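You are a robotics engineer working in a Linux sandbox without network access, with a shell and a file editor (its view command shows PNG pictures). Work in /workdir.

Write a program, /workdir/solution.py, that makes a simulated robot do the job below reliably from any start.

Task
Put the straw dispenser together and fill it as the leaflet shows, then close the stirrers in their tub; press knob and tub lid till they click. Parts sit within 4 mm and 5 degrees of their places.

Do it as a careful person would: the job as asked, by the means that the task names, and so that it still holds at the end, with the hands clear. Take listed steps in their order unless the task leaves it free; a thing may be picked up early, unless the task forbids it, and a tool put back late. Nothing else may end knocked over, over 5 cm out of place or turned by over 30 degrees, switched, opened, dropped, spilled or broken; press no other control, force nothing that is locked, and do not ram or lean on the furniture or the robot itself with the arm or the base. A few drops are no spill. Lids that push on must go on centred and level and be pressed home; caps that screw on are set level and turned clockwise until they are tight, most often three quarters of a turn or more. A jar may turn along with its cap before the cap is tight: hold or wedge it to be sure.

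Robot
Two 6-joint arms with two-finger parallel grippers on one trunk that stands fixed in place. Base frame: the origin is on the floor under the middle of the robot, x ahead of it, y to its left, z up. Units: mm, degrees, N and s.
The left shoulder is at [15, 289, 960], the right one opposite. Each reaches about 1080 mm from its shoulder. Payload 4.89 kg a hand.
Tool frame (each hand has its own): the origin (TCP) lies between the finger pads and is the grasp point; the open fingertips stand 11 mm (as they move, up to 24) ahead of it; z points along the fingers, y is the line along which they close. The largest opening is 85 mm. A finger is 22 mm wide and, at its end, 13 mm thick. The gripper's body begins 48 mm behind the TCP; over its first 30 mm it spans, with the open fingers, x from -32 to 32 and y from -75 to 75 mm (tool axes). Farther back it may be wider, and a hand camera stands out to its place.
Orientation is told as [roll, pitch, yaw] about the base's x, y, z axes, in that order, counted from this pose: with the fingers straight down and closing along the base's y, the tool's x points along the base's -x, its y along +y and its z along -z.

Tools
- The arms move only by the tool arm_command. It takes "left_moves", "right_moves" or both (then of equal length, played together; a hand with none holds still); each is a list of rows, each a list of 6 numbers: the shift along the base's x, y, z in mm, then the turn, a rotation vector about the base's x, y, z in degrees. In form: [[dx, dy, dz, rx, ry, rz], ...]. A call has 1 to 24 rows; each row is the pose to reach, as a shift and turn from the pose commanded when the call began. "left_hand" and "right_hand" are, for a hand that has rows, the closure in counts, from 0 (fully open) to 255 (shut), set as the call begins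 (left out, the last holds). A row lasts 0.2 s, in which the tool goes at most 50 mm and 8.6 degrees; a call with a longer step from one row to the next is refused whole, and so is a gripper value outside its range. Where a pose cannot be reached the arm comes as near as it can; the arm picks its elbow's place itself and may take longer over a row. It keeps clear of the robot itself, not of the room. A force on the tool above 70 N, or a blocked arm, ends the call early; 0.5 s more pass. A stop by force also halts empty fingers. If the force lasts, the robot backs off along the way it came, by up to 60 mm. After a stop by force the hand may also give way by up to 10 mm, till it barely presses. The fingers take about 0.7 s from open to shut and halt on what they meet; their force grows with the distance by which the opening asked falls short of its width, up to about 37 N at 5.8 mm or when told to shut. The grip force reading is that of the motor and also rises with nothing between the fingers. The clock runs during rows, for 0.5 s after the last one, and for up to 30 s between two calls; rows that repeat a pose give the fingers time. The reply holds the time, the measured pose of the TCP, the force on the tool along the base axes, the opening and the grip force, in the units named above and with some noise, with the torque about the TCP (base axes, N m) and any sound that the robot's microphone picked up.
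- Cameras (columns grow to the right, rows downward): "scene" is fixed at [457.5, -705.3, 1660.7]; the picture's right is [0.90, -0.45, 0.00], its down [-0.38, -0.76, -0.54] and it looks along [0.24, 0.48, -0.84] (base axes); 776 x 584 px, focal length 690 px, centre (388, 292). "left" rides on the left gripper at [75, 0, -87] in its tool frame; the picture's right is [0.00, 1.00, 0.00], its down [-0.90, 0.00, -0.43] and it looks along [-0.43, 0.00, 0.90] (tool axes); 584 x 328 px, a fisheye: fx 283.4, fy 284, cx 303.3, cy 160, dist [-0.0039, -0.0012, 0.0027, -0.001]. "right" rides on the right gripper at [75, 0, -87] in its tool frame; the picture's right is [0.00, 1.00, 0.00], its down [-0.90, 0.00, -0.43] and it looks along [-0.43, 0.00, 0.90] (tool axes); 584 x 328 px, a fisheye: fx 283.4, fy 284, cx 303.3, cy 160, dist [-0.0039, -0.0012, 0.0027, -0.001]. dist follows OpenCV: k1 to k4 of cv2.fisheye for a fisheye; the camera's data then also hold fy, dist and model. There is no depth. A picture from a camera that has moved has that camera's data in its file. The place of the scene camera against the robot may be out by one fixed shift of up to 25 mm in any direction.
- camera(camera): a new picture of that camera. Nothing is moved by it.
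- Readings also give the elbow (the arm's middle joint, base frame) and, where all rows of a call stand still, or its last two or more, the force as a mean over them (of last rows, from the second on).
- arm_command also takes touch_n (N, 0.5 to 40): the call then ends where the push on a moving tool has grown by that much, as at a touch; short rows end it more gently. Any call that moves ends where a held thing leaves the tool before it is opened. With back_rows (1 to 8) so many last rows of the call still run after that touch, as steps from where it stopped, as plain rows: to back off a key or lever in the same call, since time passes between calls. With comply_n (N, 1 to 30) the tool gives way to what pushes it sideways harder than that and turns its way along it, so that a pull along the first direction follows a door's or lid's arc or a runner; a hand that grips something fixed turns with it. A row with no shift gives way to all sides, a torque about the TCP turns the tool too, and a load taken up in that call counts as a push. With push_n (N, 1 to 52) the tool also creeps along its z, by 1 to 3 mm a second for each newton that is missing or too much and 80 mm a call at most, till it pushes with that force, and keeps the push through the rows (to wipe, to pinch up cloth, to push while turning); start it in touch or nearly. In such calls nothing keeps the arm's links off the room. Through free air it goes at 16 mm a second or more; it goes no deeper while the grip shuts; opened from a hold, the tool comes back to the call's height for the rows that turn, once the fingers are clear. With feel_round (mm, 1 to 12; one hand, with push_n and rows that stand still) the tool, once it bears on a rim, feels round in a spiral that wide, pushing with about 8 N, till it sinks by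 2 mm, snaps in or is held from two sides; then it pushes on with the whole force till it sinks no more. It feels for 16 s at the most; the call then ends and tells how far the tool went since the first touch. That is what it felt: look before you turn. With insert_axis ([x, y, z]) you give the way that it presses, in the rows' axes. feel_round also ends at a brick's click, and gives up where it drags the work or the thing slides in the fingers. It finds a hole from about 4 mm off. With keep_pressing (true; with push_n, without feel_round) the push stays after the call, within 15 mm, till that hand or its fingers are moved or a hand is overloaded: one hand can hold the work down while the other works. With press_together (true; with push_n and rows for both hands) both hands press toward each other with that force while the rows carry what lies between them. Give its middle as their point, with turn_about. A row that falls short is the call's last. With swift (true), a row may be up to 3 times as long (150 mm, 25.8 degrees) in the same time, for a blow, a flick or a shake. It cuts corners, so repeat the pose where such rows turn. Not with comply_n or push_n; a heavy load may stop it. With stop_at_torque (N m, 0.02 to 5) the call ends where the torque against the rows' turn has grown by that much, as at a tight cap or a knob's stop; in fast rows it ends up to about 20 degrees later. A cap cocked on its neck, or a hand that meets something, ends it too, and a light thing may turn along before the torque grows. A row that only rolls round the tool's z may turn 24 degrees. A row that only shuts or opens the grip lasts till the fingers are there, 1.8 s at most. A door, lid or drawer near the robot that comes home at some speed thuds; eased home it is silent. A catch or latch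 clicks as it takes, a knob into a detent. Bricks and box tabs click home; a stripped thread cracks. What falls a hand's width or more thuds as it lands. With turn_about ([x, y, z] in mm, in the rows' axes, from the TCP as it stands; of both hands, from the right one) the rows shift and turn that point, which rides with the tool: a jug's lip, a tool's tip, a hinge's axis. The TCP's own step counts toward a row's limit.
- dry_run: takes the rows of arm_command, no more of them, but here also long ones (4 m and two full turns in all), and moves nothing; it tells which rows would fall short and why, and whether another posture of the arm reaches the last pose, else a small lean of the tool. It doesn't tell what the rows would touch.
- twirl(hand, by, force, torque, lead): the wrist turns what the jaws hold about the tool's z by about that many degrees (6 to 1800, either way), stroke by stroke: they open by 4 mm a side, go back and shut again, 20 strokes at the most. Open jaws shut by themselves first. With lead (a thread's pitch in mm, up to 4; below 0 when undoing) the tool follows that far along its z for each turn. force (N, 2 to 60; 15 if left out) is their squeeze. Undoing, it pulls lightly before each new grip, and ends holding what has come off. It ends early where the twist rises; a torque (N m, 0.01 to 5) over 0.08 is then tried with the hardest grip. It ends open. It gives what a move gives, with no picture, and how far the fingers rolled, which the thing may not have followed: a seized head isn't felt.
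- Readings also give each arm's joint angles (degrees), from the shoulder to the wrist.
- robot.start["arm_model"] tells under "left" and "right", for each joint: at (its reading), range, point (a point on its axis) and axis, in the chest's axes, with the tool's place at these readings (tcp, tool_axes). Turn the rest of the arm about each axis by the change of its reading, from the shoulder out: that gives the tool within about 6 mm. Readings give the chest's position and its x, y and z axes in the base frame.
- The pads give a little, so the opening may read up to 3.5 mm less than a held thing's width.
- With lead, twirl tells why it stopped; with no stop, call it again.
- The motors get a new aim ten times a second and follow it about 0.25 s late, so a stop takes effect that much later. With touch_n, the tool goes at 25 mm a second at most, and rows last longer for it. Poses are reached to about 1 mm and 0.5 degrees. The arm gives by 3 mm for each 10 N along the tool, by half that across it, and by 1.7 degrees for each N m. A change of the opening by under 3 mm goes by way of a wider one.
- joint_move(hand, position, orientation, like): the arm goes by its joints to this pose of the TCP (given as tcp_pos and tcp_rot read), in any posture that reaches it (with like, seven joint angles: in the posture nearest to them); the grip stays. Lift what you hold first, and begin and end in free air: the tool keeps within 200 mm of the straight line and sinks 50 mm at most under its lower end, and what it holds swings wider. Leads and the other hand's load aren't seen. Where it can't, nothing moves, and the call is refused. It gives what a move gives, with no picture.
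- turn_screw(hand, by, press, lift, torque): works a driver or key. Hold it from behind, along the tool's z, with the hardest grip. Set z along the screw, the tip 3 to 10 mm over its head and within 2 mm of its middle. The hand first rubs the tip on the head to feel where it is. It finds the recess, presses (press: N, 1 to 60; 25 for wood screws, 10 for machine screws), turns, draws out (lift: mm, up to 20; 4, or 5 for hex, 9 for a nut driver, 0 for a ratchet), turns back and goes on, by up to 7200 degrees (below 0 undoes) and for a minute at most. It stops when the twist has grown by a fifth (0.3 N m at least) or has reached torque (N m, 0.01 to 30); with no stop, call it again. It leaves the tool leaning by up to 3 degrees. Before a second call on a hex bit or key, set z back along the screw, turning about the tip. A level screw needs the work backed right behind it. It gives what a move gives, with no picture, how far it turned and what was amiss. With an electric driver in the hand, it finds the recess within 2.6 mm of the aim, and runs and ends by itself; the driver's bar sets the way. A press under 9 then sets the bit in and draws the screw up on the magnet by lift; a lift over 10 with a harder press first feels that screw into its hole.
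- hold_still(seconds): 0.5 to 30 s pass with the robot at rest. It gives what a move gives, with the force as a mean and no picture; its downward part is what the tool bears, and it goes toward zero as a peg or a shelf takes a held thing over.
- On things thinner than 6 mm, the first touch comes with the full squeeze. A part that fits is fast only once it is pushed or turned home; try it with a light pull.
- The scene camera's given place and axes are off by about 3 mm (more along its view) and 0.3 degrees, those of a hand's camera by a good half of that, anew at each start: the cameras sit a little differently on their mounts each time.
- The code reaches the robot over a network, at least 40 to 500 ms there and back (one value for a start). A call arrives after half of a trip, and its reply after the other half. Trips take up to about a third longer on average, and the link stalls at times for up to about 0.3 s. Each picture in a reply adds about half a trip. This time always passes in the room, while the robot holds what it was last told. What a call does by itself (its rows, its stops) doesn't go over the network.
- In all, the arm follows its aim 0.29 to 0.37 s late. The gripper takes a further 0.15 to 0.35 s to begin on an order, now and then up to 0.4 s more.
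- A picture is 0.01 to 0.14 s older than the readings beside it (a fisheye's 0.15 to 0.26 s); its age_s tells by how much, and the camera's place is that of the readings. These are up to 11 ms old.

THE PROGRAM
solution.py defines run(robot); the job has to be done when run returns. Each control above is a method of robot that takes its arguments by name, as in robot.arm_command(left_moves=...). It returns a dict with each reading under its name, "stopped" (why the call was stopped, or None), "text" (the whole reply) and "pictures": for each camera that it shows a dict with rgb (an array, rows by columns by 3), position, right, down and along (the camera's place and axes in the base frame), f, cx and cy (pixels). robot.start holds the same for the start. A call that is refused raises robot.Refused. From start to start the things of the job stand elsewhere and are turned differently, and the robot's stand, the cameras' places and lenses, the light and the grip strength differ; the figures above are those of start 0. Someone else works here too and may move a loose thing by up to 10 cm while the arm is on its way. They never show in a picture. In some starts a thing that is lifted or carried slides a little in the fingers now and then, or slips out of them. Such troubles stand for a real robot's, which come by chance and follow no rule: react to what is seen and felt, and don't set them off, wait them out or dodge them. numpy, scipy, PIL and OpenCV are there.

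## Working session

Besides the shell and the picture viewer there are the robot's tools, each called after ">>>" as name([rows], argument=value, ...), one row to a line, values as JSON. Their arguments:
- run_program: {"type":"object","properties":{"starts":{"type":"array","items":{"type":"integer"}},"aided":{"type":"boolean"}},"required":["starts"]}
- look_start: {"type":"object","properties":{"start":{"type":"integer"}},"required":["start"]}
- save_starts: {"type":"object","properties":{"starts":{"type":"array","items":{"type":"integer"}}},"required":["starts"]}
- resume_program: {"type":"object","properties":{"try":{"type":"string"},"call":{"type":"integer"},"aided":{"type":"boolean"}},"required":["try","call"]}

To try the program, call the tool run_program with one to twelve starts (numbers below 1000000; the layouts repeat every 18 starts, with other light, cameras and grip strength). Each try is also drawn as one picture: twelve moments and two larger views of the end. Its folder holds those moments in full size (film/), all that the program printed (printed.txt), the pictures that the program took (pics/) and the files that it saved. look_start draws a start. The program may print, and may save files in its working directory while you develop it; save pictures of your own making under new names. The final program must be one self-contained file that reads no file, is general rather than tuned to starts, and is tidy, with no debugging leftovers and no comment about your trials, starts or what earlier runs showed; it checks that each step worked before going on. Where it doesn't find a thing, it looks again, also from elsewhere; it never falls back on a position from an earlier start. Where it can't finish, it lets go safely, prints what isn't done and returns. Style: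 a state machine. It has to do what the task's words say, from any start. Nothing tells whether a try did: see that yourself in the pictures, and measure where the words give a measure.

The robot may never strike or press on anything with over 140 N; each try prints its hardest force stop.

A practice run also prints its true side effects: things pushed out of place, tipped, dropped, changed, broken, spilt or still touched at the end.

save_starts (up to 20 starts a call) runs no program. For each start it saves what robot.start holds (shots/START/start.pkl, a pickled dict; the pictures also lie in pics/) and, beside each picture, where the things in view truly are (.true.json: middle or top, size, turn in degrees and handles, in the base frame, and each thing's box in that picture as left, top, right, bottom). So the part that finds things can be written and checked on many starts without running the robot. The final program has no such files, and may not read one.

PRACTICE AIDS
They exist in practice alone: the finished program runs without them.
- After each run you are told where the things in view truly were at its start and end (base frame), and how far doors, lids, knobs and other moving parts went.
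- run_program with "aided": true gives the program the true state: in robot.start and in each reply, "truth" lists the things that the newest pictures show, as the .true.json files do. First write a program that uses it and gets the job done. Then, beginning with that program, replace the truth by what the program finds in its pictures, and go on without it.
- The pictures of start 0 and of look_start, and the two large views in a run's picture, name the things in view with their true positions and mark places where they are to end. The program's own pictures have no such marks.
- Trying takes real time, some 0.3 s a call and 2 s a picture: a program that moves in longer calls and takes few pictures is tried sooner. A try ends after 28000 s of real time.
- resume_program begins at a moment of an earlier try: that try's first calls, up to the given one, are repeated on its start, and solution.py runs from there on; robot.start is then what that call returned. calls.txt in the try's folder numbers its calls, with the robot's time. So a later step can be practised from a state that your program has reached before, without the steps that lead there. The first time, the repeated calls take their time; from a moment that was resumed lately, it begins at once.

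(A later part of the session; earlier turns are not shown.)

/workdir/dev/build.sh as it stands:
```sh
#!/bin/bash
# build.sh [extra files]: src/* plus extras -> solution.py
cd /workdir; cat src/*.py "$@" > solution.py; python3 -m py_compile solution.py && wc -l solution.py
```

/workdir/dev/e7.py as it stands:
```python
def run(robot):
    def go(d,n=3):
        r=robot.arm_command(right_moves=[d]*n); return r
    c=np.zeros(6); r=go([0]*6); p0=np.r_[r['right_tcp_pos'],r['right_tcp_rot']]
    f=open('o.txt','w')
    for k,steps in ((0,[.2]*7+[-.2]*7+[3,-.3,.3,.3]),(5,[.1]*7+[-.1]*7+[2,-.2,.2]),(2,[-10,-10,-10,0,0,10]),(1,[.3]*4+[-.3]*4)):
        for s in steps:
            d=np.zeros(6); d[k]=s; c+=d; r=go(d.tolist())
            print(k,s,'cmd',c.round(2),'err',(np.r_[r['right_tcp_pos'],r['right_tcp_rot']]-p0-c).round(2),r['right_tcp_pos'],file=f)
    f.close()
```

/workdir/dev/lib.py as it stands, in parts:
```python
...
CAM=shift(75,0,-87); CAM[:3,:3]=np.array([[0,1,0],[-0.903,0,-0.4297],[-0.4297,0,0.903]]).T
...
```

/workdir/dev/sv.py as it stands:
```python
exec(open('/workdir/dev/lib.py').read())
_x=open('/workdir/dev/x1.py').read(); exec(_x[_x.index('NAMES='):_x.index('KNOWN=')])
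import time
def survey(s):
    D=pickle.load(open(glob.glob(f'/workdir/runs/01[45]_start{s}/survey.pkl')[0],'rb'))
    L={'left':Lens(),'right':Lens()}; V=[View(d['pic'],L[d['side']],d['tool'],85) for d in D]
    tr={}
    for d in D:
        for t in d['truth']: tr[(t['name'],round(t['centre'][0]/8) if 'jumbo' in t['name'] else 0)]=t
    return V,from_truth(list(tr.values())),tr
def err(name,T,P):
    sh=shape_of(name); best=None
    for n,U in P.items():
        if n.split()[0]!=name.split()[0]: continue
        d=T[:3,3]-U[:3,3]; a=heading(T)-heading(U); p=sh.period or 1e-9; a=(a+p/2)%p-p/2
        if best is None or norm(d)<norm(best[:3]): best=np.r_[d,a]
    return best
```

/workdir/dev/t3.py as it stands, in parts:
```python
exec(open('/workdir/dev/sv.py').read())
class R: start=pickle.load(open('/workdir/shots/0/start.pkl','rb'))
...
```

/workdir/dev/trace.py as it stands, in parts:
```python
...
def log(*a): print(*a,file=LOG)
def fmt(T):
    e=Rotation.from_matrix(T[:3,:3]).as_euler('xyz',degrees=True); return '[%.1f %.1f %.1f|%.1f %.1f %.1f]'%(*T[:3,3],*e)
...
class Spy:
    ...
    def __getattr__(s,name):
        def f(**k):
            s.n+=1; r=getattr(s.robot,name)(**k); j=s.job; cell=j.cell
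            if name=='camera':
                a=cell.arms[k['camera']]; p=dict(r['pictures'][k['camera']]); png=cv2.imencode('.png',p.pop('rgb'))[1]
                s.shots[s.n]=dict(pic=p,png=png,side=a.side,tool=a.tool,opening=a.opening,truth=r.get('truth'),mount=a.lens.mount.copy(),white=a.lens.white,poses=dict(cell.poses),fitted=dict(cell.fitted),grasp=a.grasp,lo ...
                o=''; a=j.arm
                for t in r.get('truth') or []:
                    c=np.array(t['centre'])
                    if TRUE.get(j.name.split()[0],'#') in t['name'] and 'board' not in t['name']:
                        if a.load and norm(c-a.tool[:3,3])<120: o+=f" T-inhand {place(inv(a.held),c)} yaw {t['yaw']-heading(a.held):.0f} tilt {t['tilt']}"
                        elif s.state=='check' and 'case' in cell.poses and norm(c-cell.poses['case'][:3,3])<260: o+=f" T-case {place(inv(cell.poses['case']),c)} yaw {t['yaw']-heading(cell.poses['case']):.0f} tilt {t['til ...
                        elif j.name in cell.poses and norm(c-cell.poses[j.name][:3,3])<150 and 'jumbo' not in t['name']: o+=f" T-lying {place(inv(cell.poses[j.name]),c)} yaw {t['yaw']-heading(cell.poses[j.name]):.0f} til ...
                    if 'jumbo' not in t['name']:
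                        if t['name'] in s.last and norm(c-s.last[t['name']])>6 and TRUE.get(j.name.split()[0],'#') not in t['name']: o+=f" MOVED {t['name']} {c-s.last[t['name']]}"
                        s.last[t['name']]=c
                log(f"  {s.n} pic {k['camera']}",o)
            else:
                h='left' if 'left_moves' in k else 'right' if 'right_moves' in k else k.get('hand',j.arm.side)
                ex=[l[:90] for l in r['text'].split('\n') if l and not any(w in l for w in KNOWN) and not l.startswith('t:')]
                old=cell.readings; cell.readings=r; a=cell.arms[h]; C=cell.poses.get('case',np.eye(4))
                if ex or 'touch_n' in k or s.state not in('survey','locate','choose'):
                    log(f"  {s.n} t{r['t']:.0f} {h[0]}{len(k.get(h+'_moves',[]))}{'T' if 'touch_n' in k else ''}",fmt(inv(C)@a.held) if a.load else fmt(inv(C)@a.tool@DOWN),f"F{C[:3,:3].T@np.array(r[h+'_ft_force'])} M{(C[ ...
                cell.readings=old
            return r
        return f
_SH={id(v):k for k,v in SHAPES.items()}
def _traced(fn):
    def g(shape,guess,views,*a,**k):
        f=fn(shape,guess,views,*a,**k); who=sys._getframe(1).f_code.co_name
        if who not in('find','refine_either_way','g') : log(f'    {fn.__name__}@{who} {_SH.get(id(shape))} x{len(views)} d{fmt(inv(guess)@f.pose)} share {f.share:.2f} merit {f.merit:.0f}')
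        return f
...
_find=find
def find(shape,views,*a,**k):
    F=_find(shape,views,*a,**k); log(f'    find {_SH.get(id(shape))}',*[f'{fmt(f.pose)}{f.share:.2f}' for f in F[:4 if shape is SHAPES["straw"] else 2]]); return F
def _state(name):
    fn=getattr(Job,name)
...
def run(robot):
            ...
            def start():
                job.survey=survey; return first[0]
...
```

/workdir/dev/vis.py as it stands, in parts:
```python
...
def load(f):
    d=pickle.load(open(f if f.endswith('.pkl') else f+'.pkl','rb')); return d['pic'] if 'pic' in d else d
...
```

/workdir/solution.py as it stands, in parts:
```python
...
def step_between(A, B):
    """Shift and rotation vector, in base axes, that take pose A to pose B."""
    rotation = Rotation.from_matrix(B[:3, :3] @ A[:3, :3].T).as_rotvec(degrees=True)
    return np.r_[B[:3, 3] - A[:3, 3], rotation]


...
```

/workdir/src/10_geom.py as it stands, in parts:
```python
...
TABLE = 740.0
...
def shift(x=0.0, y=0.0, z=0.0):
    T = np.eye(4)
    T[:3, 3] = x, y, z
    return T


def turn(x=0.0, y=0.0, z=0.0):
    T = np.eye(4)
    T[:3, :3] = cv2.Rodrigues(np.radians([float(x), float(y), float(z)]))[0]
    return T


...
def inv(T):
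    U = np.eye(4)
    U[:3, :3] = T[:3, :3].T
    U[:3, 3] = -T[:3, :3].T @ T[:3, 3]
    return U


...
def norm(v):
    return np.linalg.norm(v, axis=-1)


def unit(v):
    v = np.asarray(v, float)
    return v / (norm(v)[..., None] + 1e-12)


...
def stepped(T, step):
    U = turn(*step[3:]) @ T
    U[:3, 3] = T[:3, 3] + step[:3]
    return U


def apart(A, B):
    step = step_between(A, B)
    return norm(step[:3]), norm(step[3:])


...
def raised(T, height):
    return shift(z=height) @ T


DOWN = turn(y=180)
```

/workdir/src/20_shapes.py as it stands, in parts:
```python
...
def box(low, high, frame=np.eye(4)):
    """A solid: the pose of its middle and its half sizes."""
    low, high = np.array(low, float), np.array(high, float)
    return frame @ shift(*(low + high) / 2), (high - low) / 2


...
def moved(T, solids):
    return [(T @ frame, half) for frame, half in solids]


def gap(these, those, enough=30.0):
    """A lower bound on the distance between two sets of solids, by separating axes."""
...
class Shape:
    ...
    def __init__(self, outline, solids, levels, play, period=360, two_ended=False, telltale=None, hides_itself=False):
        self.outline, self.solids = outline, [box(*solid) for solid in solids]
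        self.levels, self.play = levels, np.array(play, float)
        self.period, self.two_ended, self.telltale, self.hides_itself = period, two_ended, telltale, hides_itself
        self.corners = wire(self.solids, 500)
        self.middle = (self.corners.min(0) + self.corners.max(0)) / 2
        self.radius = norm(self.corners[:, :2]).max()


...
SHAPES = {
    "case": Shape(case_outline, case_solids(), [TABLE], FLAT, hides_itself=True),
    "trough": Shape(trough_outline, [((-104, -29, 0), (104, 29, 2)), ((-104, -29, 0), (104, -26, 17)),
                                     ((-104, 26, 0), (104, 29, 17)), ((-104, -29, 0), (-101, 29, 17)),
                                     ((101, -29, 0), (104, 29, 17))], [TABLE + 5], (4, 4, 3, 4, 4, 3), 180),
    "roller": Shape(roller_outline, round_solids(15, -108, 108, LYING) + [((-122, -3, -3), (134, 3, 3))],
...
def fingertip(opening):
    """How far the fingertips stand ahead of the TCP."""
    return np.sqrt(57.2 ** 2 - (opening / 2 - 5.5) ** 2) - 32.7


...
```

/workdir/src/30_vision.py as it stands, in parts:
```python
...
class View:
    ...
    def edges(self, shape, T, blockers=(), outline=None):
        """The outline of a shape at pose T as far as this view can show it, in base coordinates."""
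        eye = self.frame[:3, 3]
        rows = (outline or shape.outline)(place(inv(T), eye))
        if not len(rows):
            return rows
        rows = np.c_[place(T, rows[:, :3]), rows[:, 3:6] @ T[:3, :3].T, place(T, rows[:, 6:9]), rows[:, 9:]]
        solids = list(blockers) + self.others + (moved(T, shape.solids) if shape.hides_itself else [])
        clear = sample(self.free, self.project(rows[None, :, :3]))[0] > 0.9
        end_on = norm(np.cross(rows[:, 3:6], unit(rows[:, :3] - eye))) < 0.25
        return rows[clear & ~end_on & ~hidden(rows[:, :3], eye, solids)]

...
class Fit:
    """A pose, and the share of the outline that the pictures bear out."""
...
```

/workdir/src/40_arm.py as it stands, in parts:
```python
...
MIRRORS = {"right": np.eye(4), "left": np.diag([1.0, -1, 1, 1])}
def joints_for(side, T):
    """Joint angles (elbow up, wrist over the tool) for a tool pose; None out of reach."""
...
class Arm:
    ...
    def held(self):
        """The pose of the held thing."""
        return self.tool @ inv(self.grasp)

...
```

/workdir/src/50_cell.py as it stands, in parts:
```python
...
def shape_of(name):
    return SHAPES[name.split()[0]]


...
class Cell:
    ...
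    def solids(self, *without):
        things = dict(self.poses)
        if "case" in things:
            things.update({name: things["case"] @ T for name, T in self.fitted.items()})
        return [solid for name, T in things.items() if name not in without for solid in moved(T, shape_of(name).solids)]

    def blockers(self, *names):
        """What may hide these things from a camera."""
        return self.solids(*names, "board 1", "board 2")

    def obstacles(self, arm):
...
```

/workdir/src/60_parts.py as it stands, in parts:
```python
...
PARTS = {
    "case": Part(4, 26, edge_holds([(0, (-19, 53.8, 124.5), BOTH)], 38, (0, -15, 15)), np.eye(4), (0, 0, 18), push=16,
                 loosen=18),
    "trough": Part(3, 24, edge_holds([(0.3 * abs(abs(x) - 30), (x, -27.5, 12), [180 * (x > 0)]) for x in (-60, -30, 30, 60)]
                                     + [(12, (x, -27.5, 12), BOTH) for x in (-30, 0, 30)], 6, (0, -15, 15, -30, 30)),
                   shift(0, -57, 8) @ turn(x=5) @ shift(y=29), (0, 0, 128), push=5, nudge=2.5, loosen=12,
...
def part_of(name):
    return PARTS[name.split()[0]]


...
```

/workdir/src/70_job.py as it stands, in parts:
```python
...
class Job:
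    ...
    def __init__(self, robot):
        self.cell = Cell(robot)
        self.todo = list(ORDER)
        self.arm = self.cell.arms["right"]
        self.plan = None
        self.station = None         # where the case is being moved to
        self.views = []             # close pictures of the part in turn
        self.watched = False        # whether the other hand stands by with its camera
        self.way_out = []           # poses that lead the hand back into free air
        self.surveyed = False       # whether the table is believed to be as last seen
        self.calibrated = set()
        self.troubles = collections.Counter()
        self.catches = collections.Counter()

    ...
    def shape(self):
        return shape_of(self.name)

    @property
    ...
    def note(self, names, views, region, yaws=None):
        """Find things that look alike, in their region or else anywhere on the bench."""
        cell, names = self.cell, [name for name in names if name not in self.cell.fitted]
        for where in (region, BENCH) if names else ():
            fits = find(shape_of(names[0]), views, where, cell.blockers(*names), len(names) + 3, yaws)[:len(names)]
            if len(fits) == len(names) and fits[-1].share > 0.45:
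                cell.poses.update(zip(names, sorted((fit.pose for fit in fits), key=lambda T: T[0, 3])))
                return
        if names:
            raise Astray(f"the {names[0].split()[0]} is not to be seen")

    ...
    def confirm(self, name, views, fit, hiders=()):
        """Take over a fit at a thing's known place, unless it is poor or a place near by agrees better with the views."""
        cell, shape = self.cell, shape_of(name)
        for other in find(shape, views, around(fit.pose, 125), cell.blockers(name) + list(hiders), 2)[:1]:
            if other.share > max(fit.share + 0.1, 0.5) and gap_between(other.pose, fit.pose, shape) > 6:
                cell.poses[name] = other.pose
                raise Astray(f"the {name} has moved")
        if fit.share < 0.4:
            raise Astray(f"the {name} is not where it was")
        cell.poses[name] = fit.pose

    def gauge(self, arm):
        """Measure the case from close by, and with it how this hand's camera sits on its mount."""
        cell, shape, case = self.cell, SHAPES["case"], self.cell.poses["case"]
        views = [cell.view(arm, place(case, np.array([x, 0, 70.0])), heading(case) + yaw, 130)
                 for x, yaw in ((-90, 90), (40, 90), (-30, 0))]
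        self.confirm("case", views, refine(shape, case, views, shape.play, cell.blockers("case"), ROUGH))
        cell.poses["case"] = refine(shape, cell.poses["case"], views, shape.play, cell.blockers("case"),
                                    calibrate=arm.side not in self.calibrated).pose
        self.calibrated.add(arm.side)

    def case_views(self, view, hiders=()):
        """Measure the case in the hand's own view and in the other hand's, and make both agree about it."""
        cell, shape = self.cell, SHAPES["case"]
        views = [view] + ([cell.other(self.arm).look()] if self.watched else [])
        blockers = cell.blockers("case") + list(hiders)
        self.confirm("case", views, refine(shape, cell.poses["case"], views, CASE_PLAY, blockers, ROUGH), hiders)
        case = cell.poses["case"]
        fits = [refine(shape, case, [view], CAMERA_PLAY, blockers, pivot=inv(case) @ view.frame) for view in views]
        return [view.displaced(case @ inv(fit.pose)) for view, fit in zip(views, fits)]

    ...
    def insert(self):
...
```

```bash
cd /workdir && python3 - <<'E'
def sub(f,a,b,n=1):
    s=open(f).read(); assert s.count(a)==n,(f,a,s.count(a)); open(f,'w').write(s.replace(a,b))
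f='src/20_shapes.py'
sub(f,"self.period, self.two_ended, self.telltale, self.hides_itself = period, two_ended, telltale, hides_itself\n",
"self.period, self.two_ended, self.telltale = period, two_ended, telltale\n        self.hiders = self.solids if hides_itself else []\n")
sub('src/30_vision.py',"(moved(T, shape.solids) if shape.hides_itself else [])","moved(T, shape.hiders)")
f='src/50_cell.py'
sub(f,'''        """What may hide these things from a camera."""
        return self.solids(*names, "board 1", "board 2")
''','''        """What may hide these things from a camera, besides what is in them."""
        return self.solids(*names, "board 1", "board 2", *(self.fitted if "case" in names else ()))

    def shape(self, name):
        """A thing's shape; that of the case is partly hidden by what has been put into it."""
        shape = copy.copy(shape_of(name))
        if name == "case":
            shape.hiders = shape.hiders + [s for part, T in self.fitted.items() for s in moved(T, shape_of(part).solids)]
        return shape
''')
f='src/70_job.py'
sub(f,"        return shape_of(self.name)\n","        return self.cell.shape(self.name)\n")
sub(f,"find(shape_of(names[0]), views","find(cell.shape(names[0]), views")
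sub(f,"cell, shape = self.cell, shape_of(name)","cell, shape = self.cell, self.cell.shape(name)")
sub(f,'cell, shape, case = self.cell, SHAPES["case"], self','cell, shape, case = self.cell, self.cell.shape("case"), self')
sub(f,'cell, shape = self.cell, SHAPES["case"]','cell, shape = self.cell, self.cell.shape("case")')
f='dev/trace.py'
sub(f,"_SH={id(v):k for k,v in SHAPES.items()}","_SH={id(v.outline):k for k,v in SHAPES.items()}")
sub(f,"_SH.get(id(shape))","_SH.get(id(shape.outline))",2)
sub(f,'shape is SHAPES["straw"]','shape.outline is straw_outline')
sub(f,"if who not in('find','refine_either_way','g') :","if who not in('find','refine_either_way','g','<listcomp>') and not (who=='case_views' and len(views)==1 and 'pivot' in k and max(np.abs(step_between(guess,f.pose)[:3]))<1.5):")
sub(f,"    F=_find(shape,views,*a,**k); log(","    F=_find(shape,views,*a,**k)\n    if sys._getframe(1).f_code.co_name!='confirm' or shape.outline is not case_outline: log(")
E
cat > dev/sum.sh <<'E'
#!/bin/bash
# sum.sh runs/NNN_*: troubles and timing
for d in "$@"; do echo "--- $d $(grep '^==' $d/trace.txt | tail -1)"; grep -E "^==|TROUBLE|MOVED|Error" $d/trace.txt | awk '/^==/{s=$2" "$3" "$4" "$5;next}{print "   "s": "substr($0,1,150)}'; done
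E
chmod +x dev/sum.sh; dev/build.sh dev/trace.py; python3 - <<'E'
import ast,builtins
src=open('/workdir/solution.py').read(); t=ast.parse(src)
defined=set(dir(builtins))
for n in ast.walk(t):
    if isinstance(n,(ast.FunctionDef,ast.ClassDef)): defined.add(n.name)
    elif isinstance(n,ast.Name) and isinstance(n.ctx,ast.Store): defined.add(n.id)
    elif isinstance(n,ast.arg): defined.add(n.arg)
    elif isinstance(n,ast.alias): defined.add((n.asname or n.name).split('.')[0])
    elif isinstance(n,ast.ExceptHandler) and n.name: defined.add(n.name)
print({n.id for n in ast.walk(t) if isinstance(n,ast.Name) and n.id not in defined})
E
```

```text
1556 solution.py
set()
```

>>> run_program(starts=[19,40,41], aided=true)

```text
start 19: the program crashed; ended at 74 s after 28 calls; force stops 0; side effects: none; picture: runs/020_start19/film.png
truly, at the start (base frame, mm): dispenser case middle [808.0, -19.0, 802.0], turned 40.0 degrees; jumbo straw middle [823.0, -350.0, 767.0], turned 178.0 degrees; jumbo straw middle [792.0, -349.0, 767.0], turned 178.0 degrees; jumbo straw middle [761.0, -348.0, 767.0], turned 178.0 degrees; jumbo straw middle [730.0, -347.0, 767.0], turned 178.0 degrees; straw trough middle [987.0, -363.0, 755.0], turned 75.0 degrees; grooved roller middle [865.0, -351.0, 766.0], turned -2.0 degrees; dispenser window middle [839.0, 319.0, 790.0], turned -83.0 degrees; dispenser cover middle [928.0, 330.0, 771.0], turned -83.0 degrees; slim stirrer tub middle [740.0, 412.0, 807.0], turned 20.0 degrees; stirrer bundle middle [729.0, 307.0, 805.0], turned -83.0 degrees; roller knob middle [683.0, -346.0, 765.0], turned -2.0 degrees; slim tub lid middle [702.0, 190.0, 754.0], turned -178.0 degrees; tub parts board middle [824.0, 318.0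, 755.0], turned -83.0 degrees; straw parts board middle [814.0, -350.0, 753.0], turned -92.0 degrees; scrap tray middle [885.0, 560.0, 755.0], turned -90.0 degrees
truly, at the end (base frame, mm): dispenser case middle [808.0, -19.0, 802.0], turned 40.0 degrees; jumbo straw middle [823.0, -350.0, 767.0], turned 178.0 degrees; jumbo straw middle [792.0, -349.0, 767.0], turned 178.0 degrees; jumbo straw middle [761.0, -348.0, 767.0], turned 178.0 degrees; jumbo straw middle [730.0, -347.0, 767.0], turned 178.0 degrees; straw trough middle [987.0, -363.0, 755.0], turned 75.0 degrees; grooved roller middle [865.0, -351.0, 766.0], turned -2.0 degrees; dispenser window middle [839.0, 319.0, 790.0], turned -83.0 degrees; dispenser cover middle [928.0, 330.0, 771.0], turned -83.0 degrees; slim stirrer tub middle [740.0, 412.0, 807.0], turned 20.0 degrees; stirrer bundle middle [729.0, 307.0, 805.0], turned -83.0 degrees; roller knob middle [683.0, -346.0, 765.0], turned -2.0 degrees; slim tub lid middle [702.0, 190.0, 754.0], turned -178.0 degrees; dispenser leaflet middle [1114.0, -4.0, 873.0], turned -90.0 degrees; tub parts board middle [824.0, 318.0, 755.0], turned -83.0 degrees; straw parts board middle [814.0, -350.0, 753.0], turned -92.0 degrees
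Traceback (most recent call last):
  File "solution.py", line 1554, in run
    job.run()
    ~~~~~~~^^
  File "solution.py", line 1211, in run
    state = state()
  File "solution.py", line 1536, in g
    try: r=fn(self)
           ~~^^^^^^
  File "solution.py", line 1335, in choose
    self.gauge(arm)
    ~~~~~~~~~~^^^^^
  File "solution.py", line 1301, in gauge
    self.confirm("case", views, refine(shape, case, views, shape.play, cell.blockers("case"), ROUGH))
    ~~~~~~~~~~~~^^^^^^^^^^^^^^^^^^^^^^^^^^^^^^^^^^^^^^^^^^^^^^^^^^^^^^^^^^^^^^^^^^^^^^^^^^^^^^^^^^^^^
  File "solution.py", line 1288, in confirm
    for other in find(shape, views, around(fit.pose, 125), cell.blockers(name) + list(hiders), 2)[:1]:
                 ~~~~~~~~~~~~~~~~~~~~~~~~~~~~~~~~~~~~~~~~~~~~~~~~~~~~~~~~~~~~~~~~~~~~~~~~~~~~~~~~^^^^
TypeError: 'NoneType' object is not subscriptable

start 40: the program crashed; ended at 74 s after 28 calls; force stops 0; side effects: none; picture: runs/020_start40/film.png
truly, at the start (base frame, mm): dispenser case middle [620.0, -68.0, 802.0], turned -173.0 degrees; jumbo straw middle [639.0, -456.0, 767.0], turned 179.0 degrees; jumbo straw middle [608.0, -455.0, 767.0], turned 179.0 degrees; jumbo straw middle [577.0, -455.0, 767.0], turned 179.0 degrees; jumbo straw middle [546.0, -454.0, 767.0], turned 179.0 degrees; straw trough middle [825.0, -518.0, 754.0], turned -160.0 degrees; grooved roller middle [681.0, -457.0, 766.0], turned -1.0 degrees; dispenser window middle [640.0, 205.0, 790.0], turned -90.0 degrees; dispenser cover middle [787.0, 230.0, 771.0], turned 128.0 degrees; slim stirrer tub middle [470.0, 311.0, 807.0], turned -160.0 degrees; stirrer bundle middle [530.0, 205.0, 805.0], turned -90.0 degrees; roller knob middle [499.0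, -453.0, 765.0], turned -1.0 degrees; slim tub lid middle [462.0, 137.0, 753.0], turned 111.0 degrees; straw parts board middle [630.0, -456.0, 753.0], turned -91.0 degrees; tub parts board middle [625.0, 205.0, 755.0], turned -90.0 degrees
truly, at the end (base frame, mm): dispenser case middle [620.0, -68.0, 802.0], turned -173.0 degrees; jumbo straw middle [639.0, -456.0, 767.0], turned 179.0 degrees; jumbo straw middle [608.0, -455.0, 767.0], turned 179.0 degrees; jumbo straw middle [577.0, -455.0, 767.0], turned 179.0 degrees; jumbo straw middle [546.0, -454.0, 767.0], turned 179.0 degrees; straw trough middle [825.0, -518.0, 754.0], turned -160.0 degrees; grooved roller middle [681.0, -457.0, 766.0], turned -1.0 degrees; dispenser window middle [640.0, 205.0, 790.0], turned -90.0 degrees; dispenser cover middle [787.0, 230.0, 771.0], turned 128.0 degrees; slim stirrer tub middle [470.0, 311.0, 807.0], turned -160.0 degrees; stirrer bundle middle [530.0, 205.0, 805.0], turned -90.0 degrees; roller knob middle [499.0, -453.0, 765.0], turned -1.0 degrees; slim tub lid middle [462.0, 137.0, 753.0], turned 111.0 degrees; tub parts board middle [625.0, 205.0, 755.0], turned -90.0 degrees; dispenser leaflet middle [910.0, -135.0, 873.0], turned -90.0 degrees; straw parts board middle [630.0, -456.0, 753.0], turned -91.0 degrees
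Traceback (most recent call last):
  File "solution.py", line 1554, in run
    job.run()
    ~~~~~~~^^
  File "solution.py", line 1211, in run
    state = state()
  File "solution.py", line 1536, in g
    try: r=fn(self)
           ~~^^^^^^
  File "solution.py", line 1335, in choose
    self.gauge(arm)
    ~~~~~~~~~~^^^^^
  File "solution.py", line 1301, in gauge
    self.confirm("case", views, refine(shape, case, views, shape.play, cell.blockers("case"), ROUGH))
    ~~~~~~~~~~~~^^^^^^^^^^^^^^^^^^^^^^^^^^^^^^^^^^^^^^^^^^^^^^^^^^^^^^^^^^^^^^^^^^^^^^^^^^^^^^^^^^^^^
  File "solution.py", line 1288, in confirm
    for other in find(shape, views, around(fit.pose, 125), cell.blockers(name) + list(hiders), 2)[:1]:
                 ~~~~~~~~~~~~~~~~~~~~~~~~~~~~~~~~~~~~~~~~~~~~~~~~~~~~~~~~~~~~~~~~~~~~~~~~~~~~~~~~^^^^
TypeError: 'NoneType' object is not subscriptable

start 41: the program crashed; ended at 75 s after 28 calls; force stops 0; side effects: none; picture: runs/020_start41/film.png
truly, at the start (base frame, mm): dispenser case middle [715.0, -124.0, 802.0], turned -164.0 degrees; jumbo straw middle [717.0, -437.0, 767.0], turned 177.0 degrees; jumbo straw middle [686.0, -435.0, 767.0], turned 177.0 degrees; jumbo straw middle [655.0, -434.0, 767.0], turned 177.0 degrees; jumbo straw middle [624.0, -432.0, 767.0], turned 177.0 degrees; straw trough middle [927.0, -408.0, 754.0], turned 170.0 degrees; grooved roller middle [759.0, -440.0, 766.0], turned -3.0 degrees; dispenser window middle [741.0, 200.0, 790.0], turned -89.0 degrees; dispenser cover middle [905.0, 235.0, 768.0], turned -90.0 degrees; slim stirrer tub middle [605.0, 322.0, 807.0], turned -53.0 degrees; stirrer bundle middle [631.0, 198.0, 805.0], turned -89.0 degrees; roller knob middle [577.0,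 -429.0, 765.0], turned -3.0 degrees; slim tub lid middle [557.0, 56.0, 750.0], turned -57.0 degrees; straw parts board middle [708.0, -437.0, 753.0], turned -93.0 degrees; tub parts board middle [726.0, 200.0, 755.0], turned -89.0 degrees
truly, at the end (base frame, mm): dispenser case middle [715.0, -124.0, 802.0], turned -164.0 degrees; jumbo straw middle [717.0, -437.0, 767.0], turned 177.0 degrees; jumbo straw middle [686.0, -435.0, 767.0], turned 177.0 degrees; jumbo straw middle [655.0, -434.0, 767.0], turned 177.0 degrees; jumbo straw middle [624.0, -432.0, 767.0], turned 177.0 degrees; straw trough middle [927.0, -408.0, 754.0], turned 170.0 degrees; grooved roller middle [759.0, -440.0, 766.0], turned -3.0 degrees; dispenser window middle [741.0, 200.0, 790.0], turned -89.0 degrees; dispenser cover middle [905.0, 235.0, 768.0], turned -90.0 degrees; slim stirrer tub middle [605.0, 322.0, 807.0], turned -53.0 degrees; stirrer bundle middle [631.0, 198.0, 805.0], turned -89.0 degrees; roller knob middle [577.0, -429.0, 765.0], turned -3.0 degrees; slim tub lid middle [557.0, 56.0, 750.0], turned -57.0 degrees; tub parts board middle [726.0, 200.0, 755.0], turned -89.0 degrees; straw parts board middle [708.0, -437.0, 753.0], turned -93.0 degrees; dispenser leaflet middle [1010.0, -120.0, 873.0], turned -90.0 degrees
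Traceback (most recent call last):
  File "solution.py", line 1554, in run
    job.run()
    ~~~~~~~^^
  File "solution.py", line 1211, in run
    state = state()
  File "solution.py", line 1536, in g
    try: r=fn(self)
           ~~^^^^^^
  File "solution.py", line 1335, in choose
    self.gauge(arm)
    ~~~~~~~~~~^^^^^
  File "solution.py", line 1301, in gauge
    self.confirm("case", views, refine(shape, case, views, shape.play, cell.blockers("case"), ROUGH))
    ~~~~~~~~~~~~^^^^^^^^^^^^^^^^^^^^^^^^^^^^^^^^^^^^^^^^^^^^^^^^^^^^^^^^^^^^^^^^^^^^^^^^^^^^^^^^^^^^^
  File "solution.py", line 1288, in confirm
    for other in find(shape, views, around(fit.pose, 125), cell.blockers(name) + list(hiders), 2)[:1]:
                 ~~~~~~~~~~~~~~~~~~~~~~~~~~~~~~~~~~~~~~~~~~~~~~~~~~~~~~~~~~~~~~~~~~~~~~~~~~~~~~~~^^^^
TypeError: 'NoneType' object is not subscriptable
```

```bash
cd /workdir && rm -rf runs/020_* && python3 - <<'E'
t=open('dev/trace.py').read()
a=t.index("    if sys._getframe(1).f_code.co_name!='confirm'"); b=t.index("\n",a)
t=t[:a]+t[a:b].replace("; return F","")+"\n    return F"+t[b:]
open('dev/trace.py','w').write(t)
E
cat > dev/mock.py <<'E'
# kinematic mock: python3 dev/mock.py START [fault ...]; vision answers come from the mock's world
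import sys,os,glob,pickle,time
_start=int(sys.argv[1]); FAULTS=sys.argv[2:]
exec(open('/workdir/dev/sv.py').read())
os.makedirs(f'/tmp/mock{_start}',exist_ok=True); os.chdir(f'/tmp/mock{_start}')
_V,WORLD,_tr=survey(18+_start%18); WORLD={k:v for k,v in WORLD.items()}
_D=pickle.load(open(glob.glob(f'/workdir/runs/01[45]_start{18+_start%18}/survey.pkl')[0],'rb')); _pic=_D[0]['pic']
_S0=pickle.load(open(f'/workdir/shots/{_start%18}/start.pkl','rb'))
_rng=np.random.default_rng(1); FULL='full' in FAULTS
def _kind(shape): return next(k for k,v in SHAPES.items() if v.outline is shape.outline)
def _same(shape): return [T for n,T in WORLD.items() if n.split()[0]==_kind(shape)]
def _like(shape,T,guess):
    tw=[T@turn(z=a) for a in np.arange(0,360,shape.period or 2)]
    if _kind(shape) in('straw','roller'): tw=[U@turn(x=a) for U in tw for a in range(0,360,5)]
    return min(tw,key=lambda U:apart(U,guess)[1])
_refine,_scatter,_findr=refine,scatter,find; _seen=set()
def _once(key): r=key not in _seen; _seen.add(key); return r or FULL
def refine(shape,guess,views,play,*a,**k):
    if _once((sys._getframe(2).f_code.co_name,sys._getframe(1).f_code.co_name)): _refine(shape,guess,views,play,*a,**{**k,'calibrate':False})
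    T=_like(shape,min(_same(shape),key=lambda U:apart(U,guess)[0]),guess); d=apart(T,guess)
    return Fit(T,90,100) if d[0]<(45 if _kind(shape)=='straw' else 12) and d[1]<15 else Fit(guess,10,100)
def scatter(shape,guess,*a,**k):
    if _once('scatter'): _scatter(shape,guess,*a,**k)
    return guess
def evidence(*a): return 0
def find(shape,views,region,blockers=(),keep=4,yaws=None):
    if _once('find'): _findr(shape,views[:1],region,blockers,1,yaws)
    c=np.array([region[0]+region[1],region[2]+region[3]])/2
    return [Fit(T,90,100) for T in sorted(_same(shape),key=lambda T:norm(T[:2,3]-c)) if region[0]<T[0,3]<region[1] and region[2]<T[1,3]<region[3] and (not blockers or gap(moved(T,shape.solids),blockers)>-6)]
class Mock:
    class Refused(Exception): pass
    def __init__(s):
        s.T={}; s.o={'left':85,'right':85}; s.held={}; s.t=0; s.lift={}; s.least={}
        for h in MIRRORS: s.T[h]=shift(*_S0[h+'_tcp_pos'])@DOWN
        s.start=s.reply()
    def reply(s,stopped=None,text=''):
        r=dict(t=s.t,stopped=stopped,text=text,pictures={})
        for h,T in s.T.items():
            q=joints_for(h,T); assert q is not None,('unreachable',h,fmt(T))
            r.update({h+'_tcp_pos':T[:3,3].tolist(),h+'_tcp_rot':Rotation.from_matrix((T@inv(DOWN))[:3,:3]).as_euler('xyz',degrees=True).tolist(),h+'_opening':s.o[h],h+'_finger_force':0,h+'_ft_force':[0,0,0],h+'_wrist_torque':[0,0,0],h+'_joint angles':np.insert(q,2,0).tolist()})
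        return r
    def camera(s,camera):
        G=s.T[camera]@CAM; r=s.reply(); r['pictures'][camera]=dict(_pic,position=G[:3,3],right=G[:3,0],down=G[:3,1],along=G[:3,2]); return r
    def hold_still(s,seconds): s.t+=seconds; return s.reply()
    def arm_command(s,touch_n=None,**k):
        h='left' if 'left_moves' in k else 'right'; rows=np.array(k[h+'_moves']); assert 1<=len(rows)<=24
        T0=s.T[h]; prev=T0; s.t+=0.2*len(rows)+0.7; text=''
        if h+'_hand' in k:
            w=(255-k[h+'_hand'])/3
            if h in s.held:
                n=s.held[h][0]
                if w>part_of(n).width:
                    del s.held[h]; C=WORLD['case']
                    if n!='case' and apart(WORLD[n],C@part_of(n).seat)[0]<35: WORLD[n]=C@part_of(n).rest
                    elif n!='case': print('   mock: let go of',n,'at',fmt(WORLD[n]))
            elif w<s.o[h]:
                near=[n for n in WORLD if n.split()[0] in PARTS and w<part_of(n).width and gap(moved(WORLD[n],shape_of(n).solids),[box((-3,-part_of(n).width/2,-5),(3,part_of(n).width/2,fingertip(part_of(n).width)),T0)])<0]
                if near: n=min(near,key=lambda n:n=='case'); s.held[h]=n,inv(T0)@WORLD[n]; s.lift[h]=WORLD[n].copy()
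            s.o[h]=part_of(s.held[h][0]).width if h in s.held else w
        for i,row in enumerate(rows):
            T=stepped(T0,row); d=apart(prev,T); assert d[0]<=50.01 and d[1]<=8.61,d; prev=T
            if h in s.held:
                n,G=s.held[h]; U=T@G
                if touch_n and n!='case':
                    C=WORLD['case']; p=part_of(n); e=unit(p.entry); off=(inv(C)@U)[:3,3]-p.seat[:3,3]; depth=off@e
                    if 'catch:'+n in FAULTS and depth<15: FAULTS.remove('catch:'+n); return s.reply('touch')
                    if depth<0 and norm(off)<30:
                        s.T[h]=shift(*-depth*(C[:3,:3]@e))@T; WORLD[n]=s.T[h]@G
                        return s.reply('touch','heard: snap' if p.clicks and 'mute:'+n not in FAULTS else '')
                if touch_n and n=='case' and U[2,3]<TABLE: s.T[h]=raised(T,TABLE-U[2,3]); WORLD[n]=s.T[h]@G; return s.reply('touch')
                if n=='case':
                    for m in WORLD:
                        if m.split()[0] in PARTS and m!='case' and apart(WORLD[m],WORLD[n]@part_of(m).rest)[0]<1: WORLD[m]=U@part_of(m).rest
                WORLD[n]=U
                f=[f for f in FAULTS if f.startswith('slip:'+n)]
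                if f and U[2,3]>s.lift[h][2,3]+50:
                    FAULTS.remove(f[0]); WORLD[n]=shift(8,5,0)@s.lift[h]; del s.held[h]; s.T[h]=T; s.o[h]=0
                    if f[0].endswith(':over'): WORLD[n]=shift(*s.lift[h][:2,3],0)@shift(-70,20,TABLE+{'tub':23,'bundle':12,'knob':12}[n])@turn(z=_rng.uniform(0,360))@turn(y=90)
                    return s.reply('the held thing left the tool')
            s.T[h]=T
        for f in [f for f in FAULTS if f.startswith('move:')]:
            _,n,when=f.split(':')
            if s.t>float(when): FAULTS.remove(f); WORLD[n]=shift(-30,12)@WORLD[n]; print('   mock: moved',n)
        return s.reply()
exec(open('/workdir/dev/trace.py').read())
_t=time.time(); run(Mock()); print('start',_start,'cpu',round(time.time()-_t),[l for l in open('trace.txt') if l.startswith('==')][-1].strip(),'unwatched',sum('watched False' in l for l in open('trace.txt')))
E
(python3 dev/mock.py 1 2>&1 | tail -12) & (python3 dev/mock.py 4 slip:window catch:knob move:lid:300 2>&1 | tail -12); wait
```

```text
trough, survey: the leaflet is not to be seen
trough, survey: the leaflet is not to be seen
trough, survey: the leaflet is not to be seen
trough, survey: the leaflet is not to be seen
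trough, survey: the leaflet is not to be seen
trough, survey: the leaflet is not to be seen
trough, survey: the leaflet is not to be seen
trough, survey: the leaflet is not to be seen
trough, survey: the leaflet is not to be seen
trough, survey: the leaflet is not to be seen
Not done: trough, roller, knob, window, straw 1, straw 2, straw 3, straw 4, cover, tub, bundle, lid
start 1 cpu 11 == give_up trough n308 t430 cpu11 unwatched 0
tub, carry: no clear way for the left arm
tub, carry: no clear way for the left arm
tub, carry: no clear way for the left arm
tub, carry: no clear way for the left arm
tub, carry: no clear way for the left arm
tub, carry: no clear way for the left arm
tub, carry: no clear way for the left arm
tub, carry: no clear way for the left arm
tub, carry: no clear way for the left arm
tub, carry: no clear way for the left arm
Not done: tub, bundle, lid
start 4 cpu 66 == give_up tub n286 t497 cpu67 unwatched 0
```

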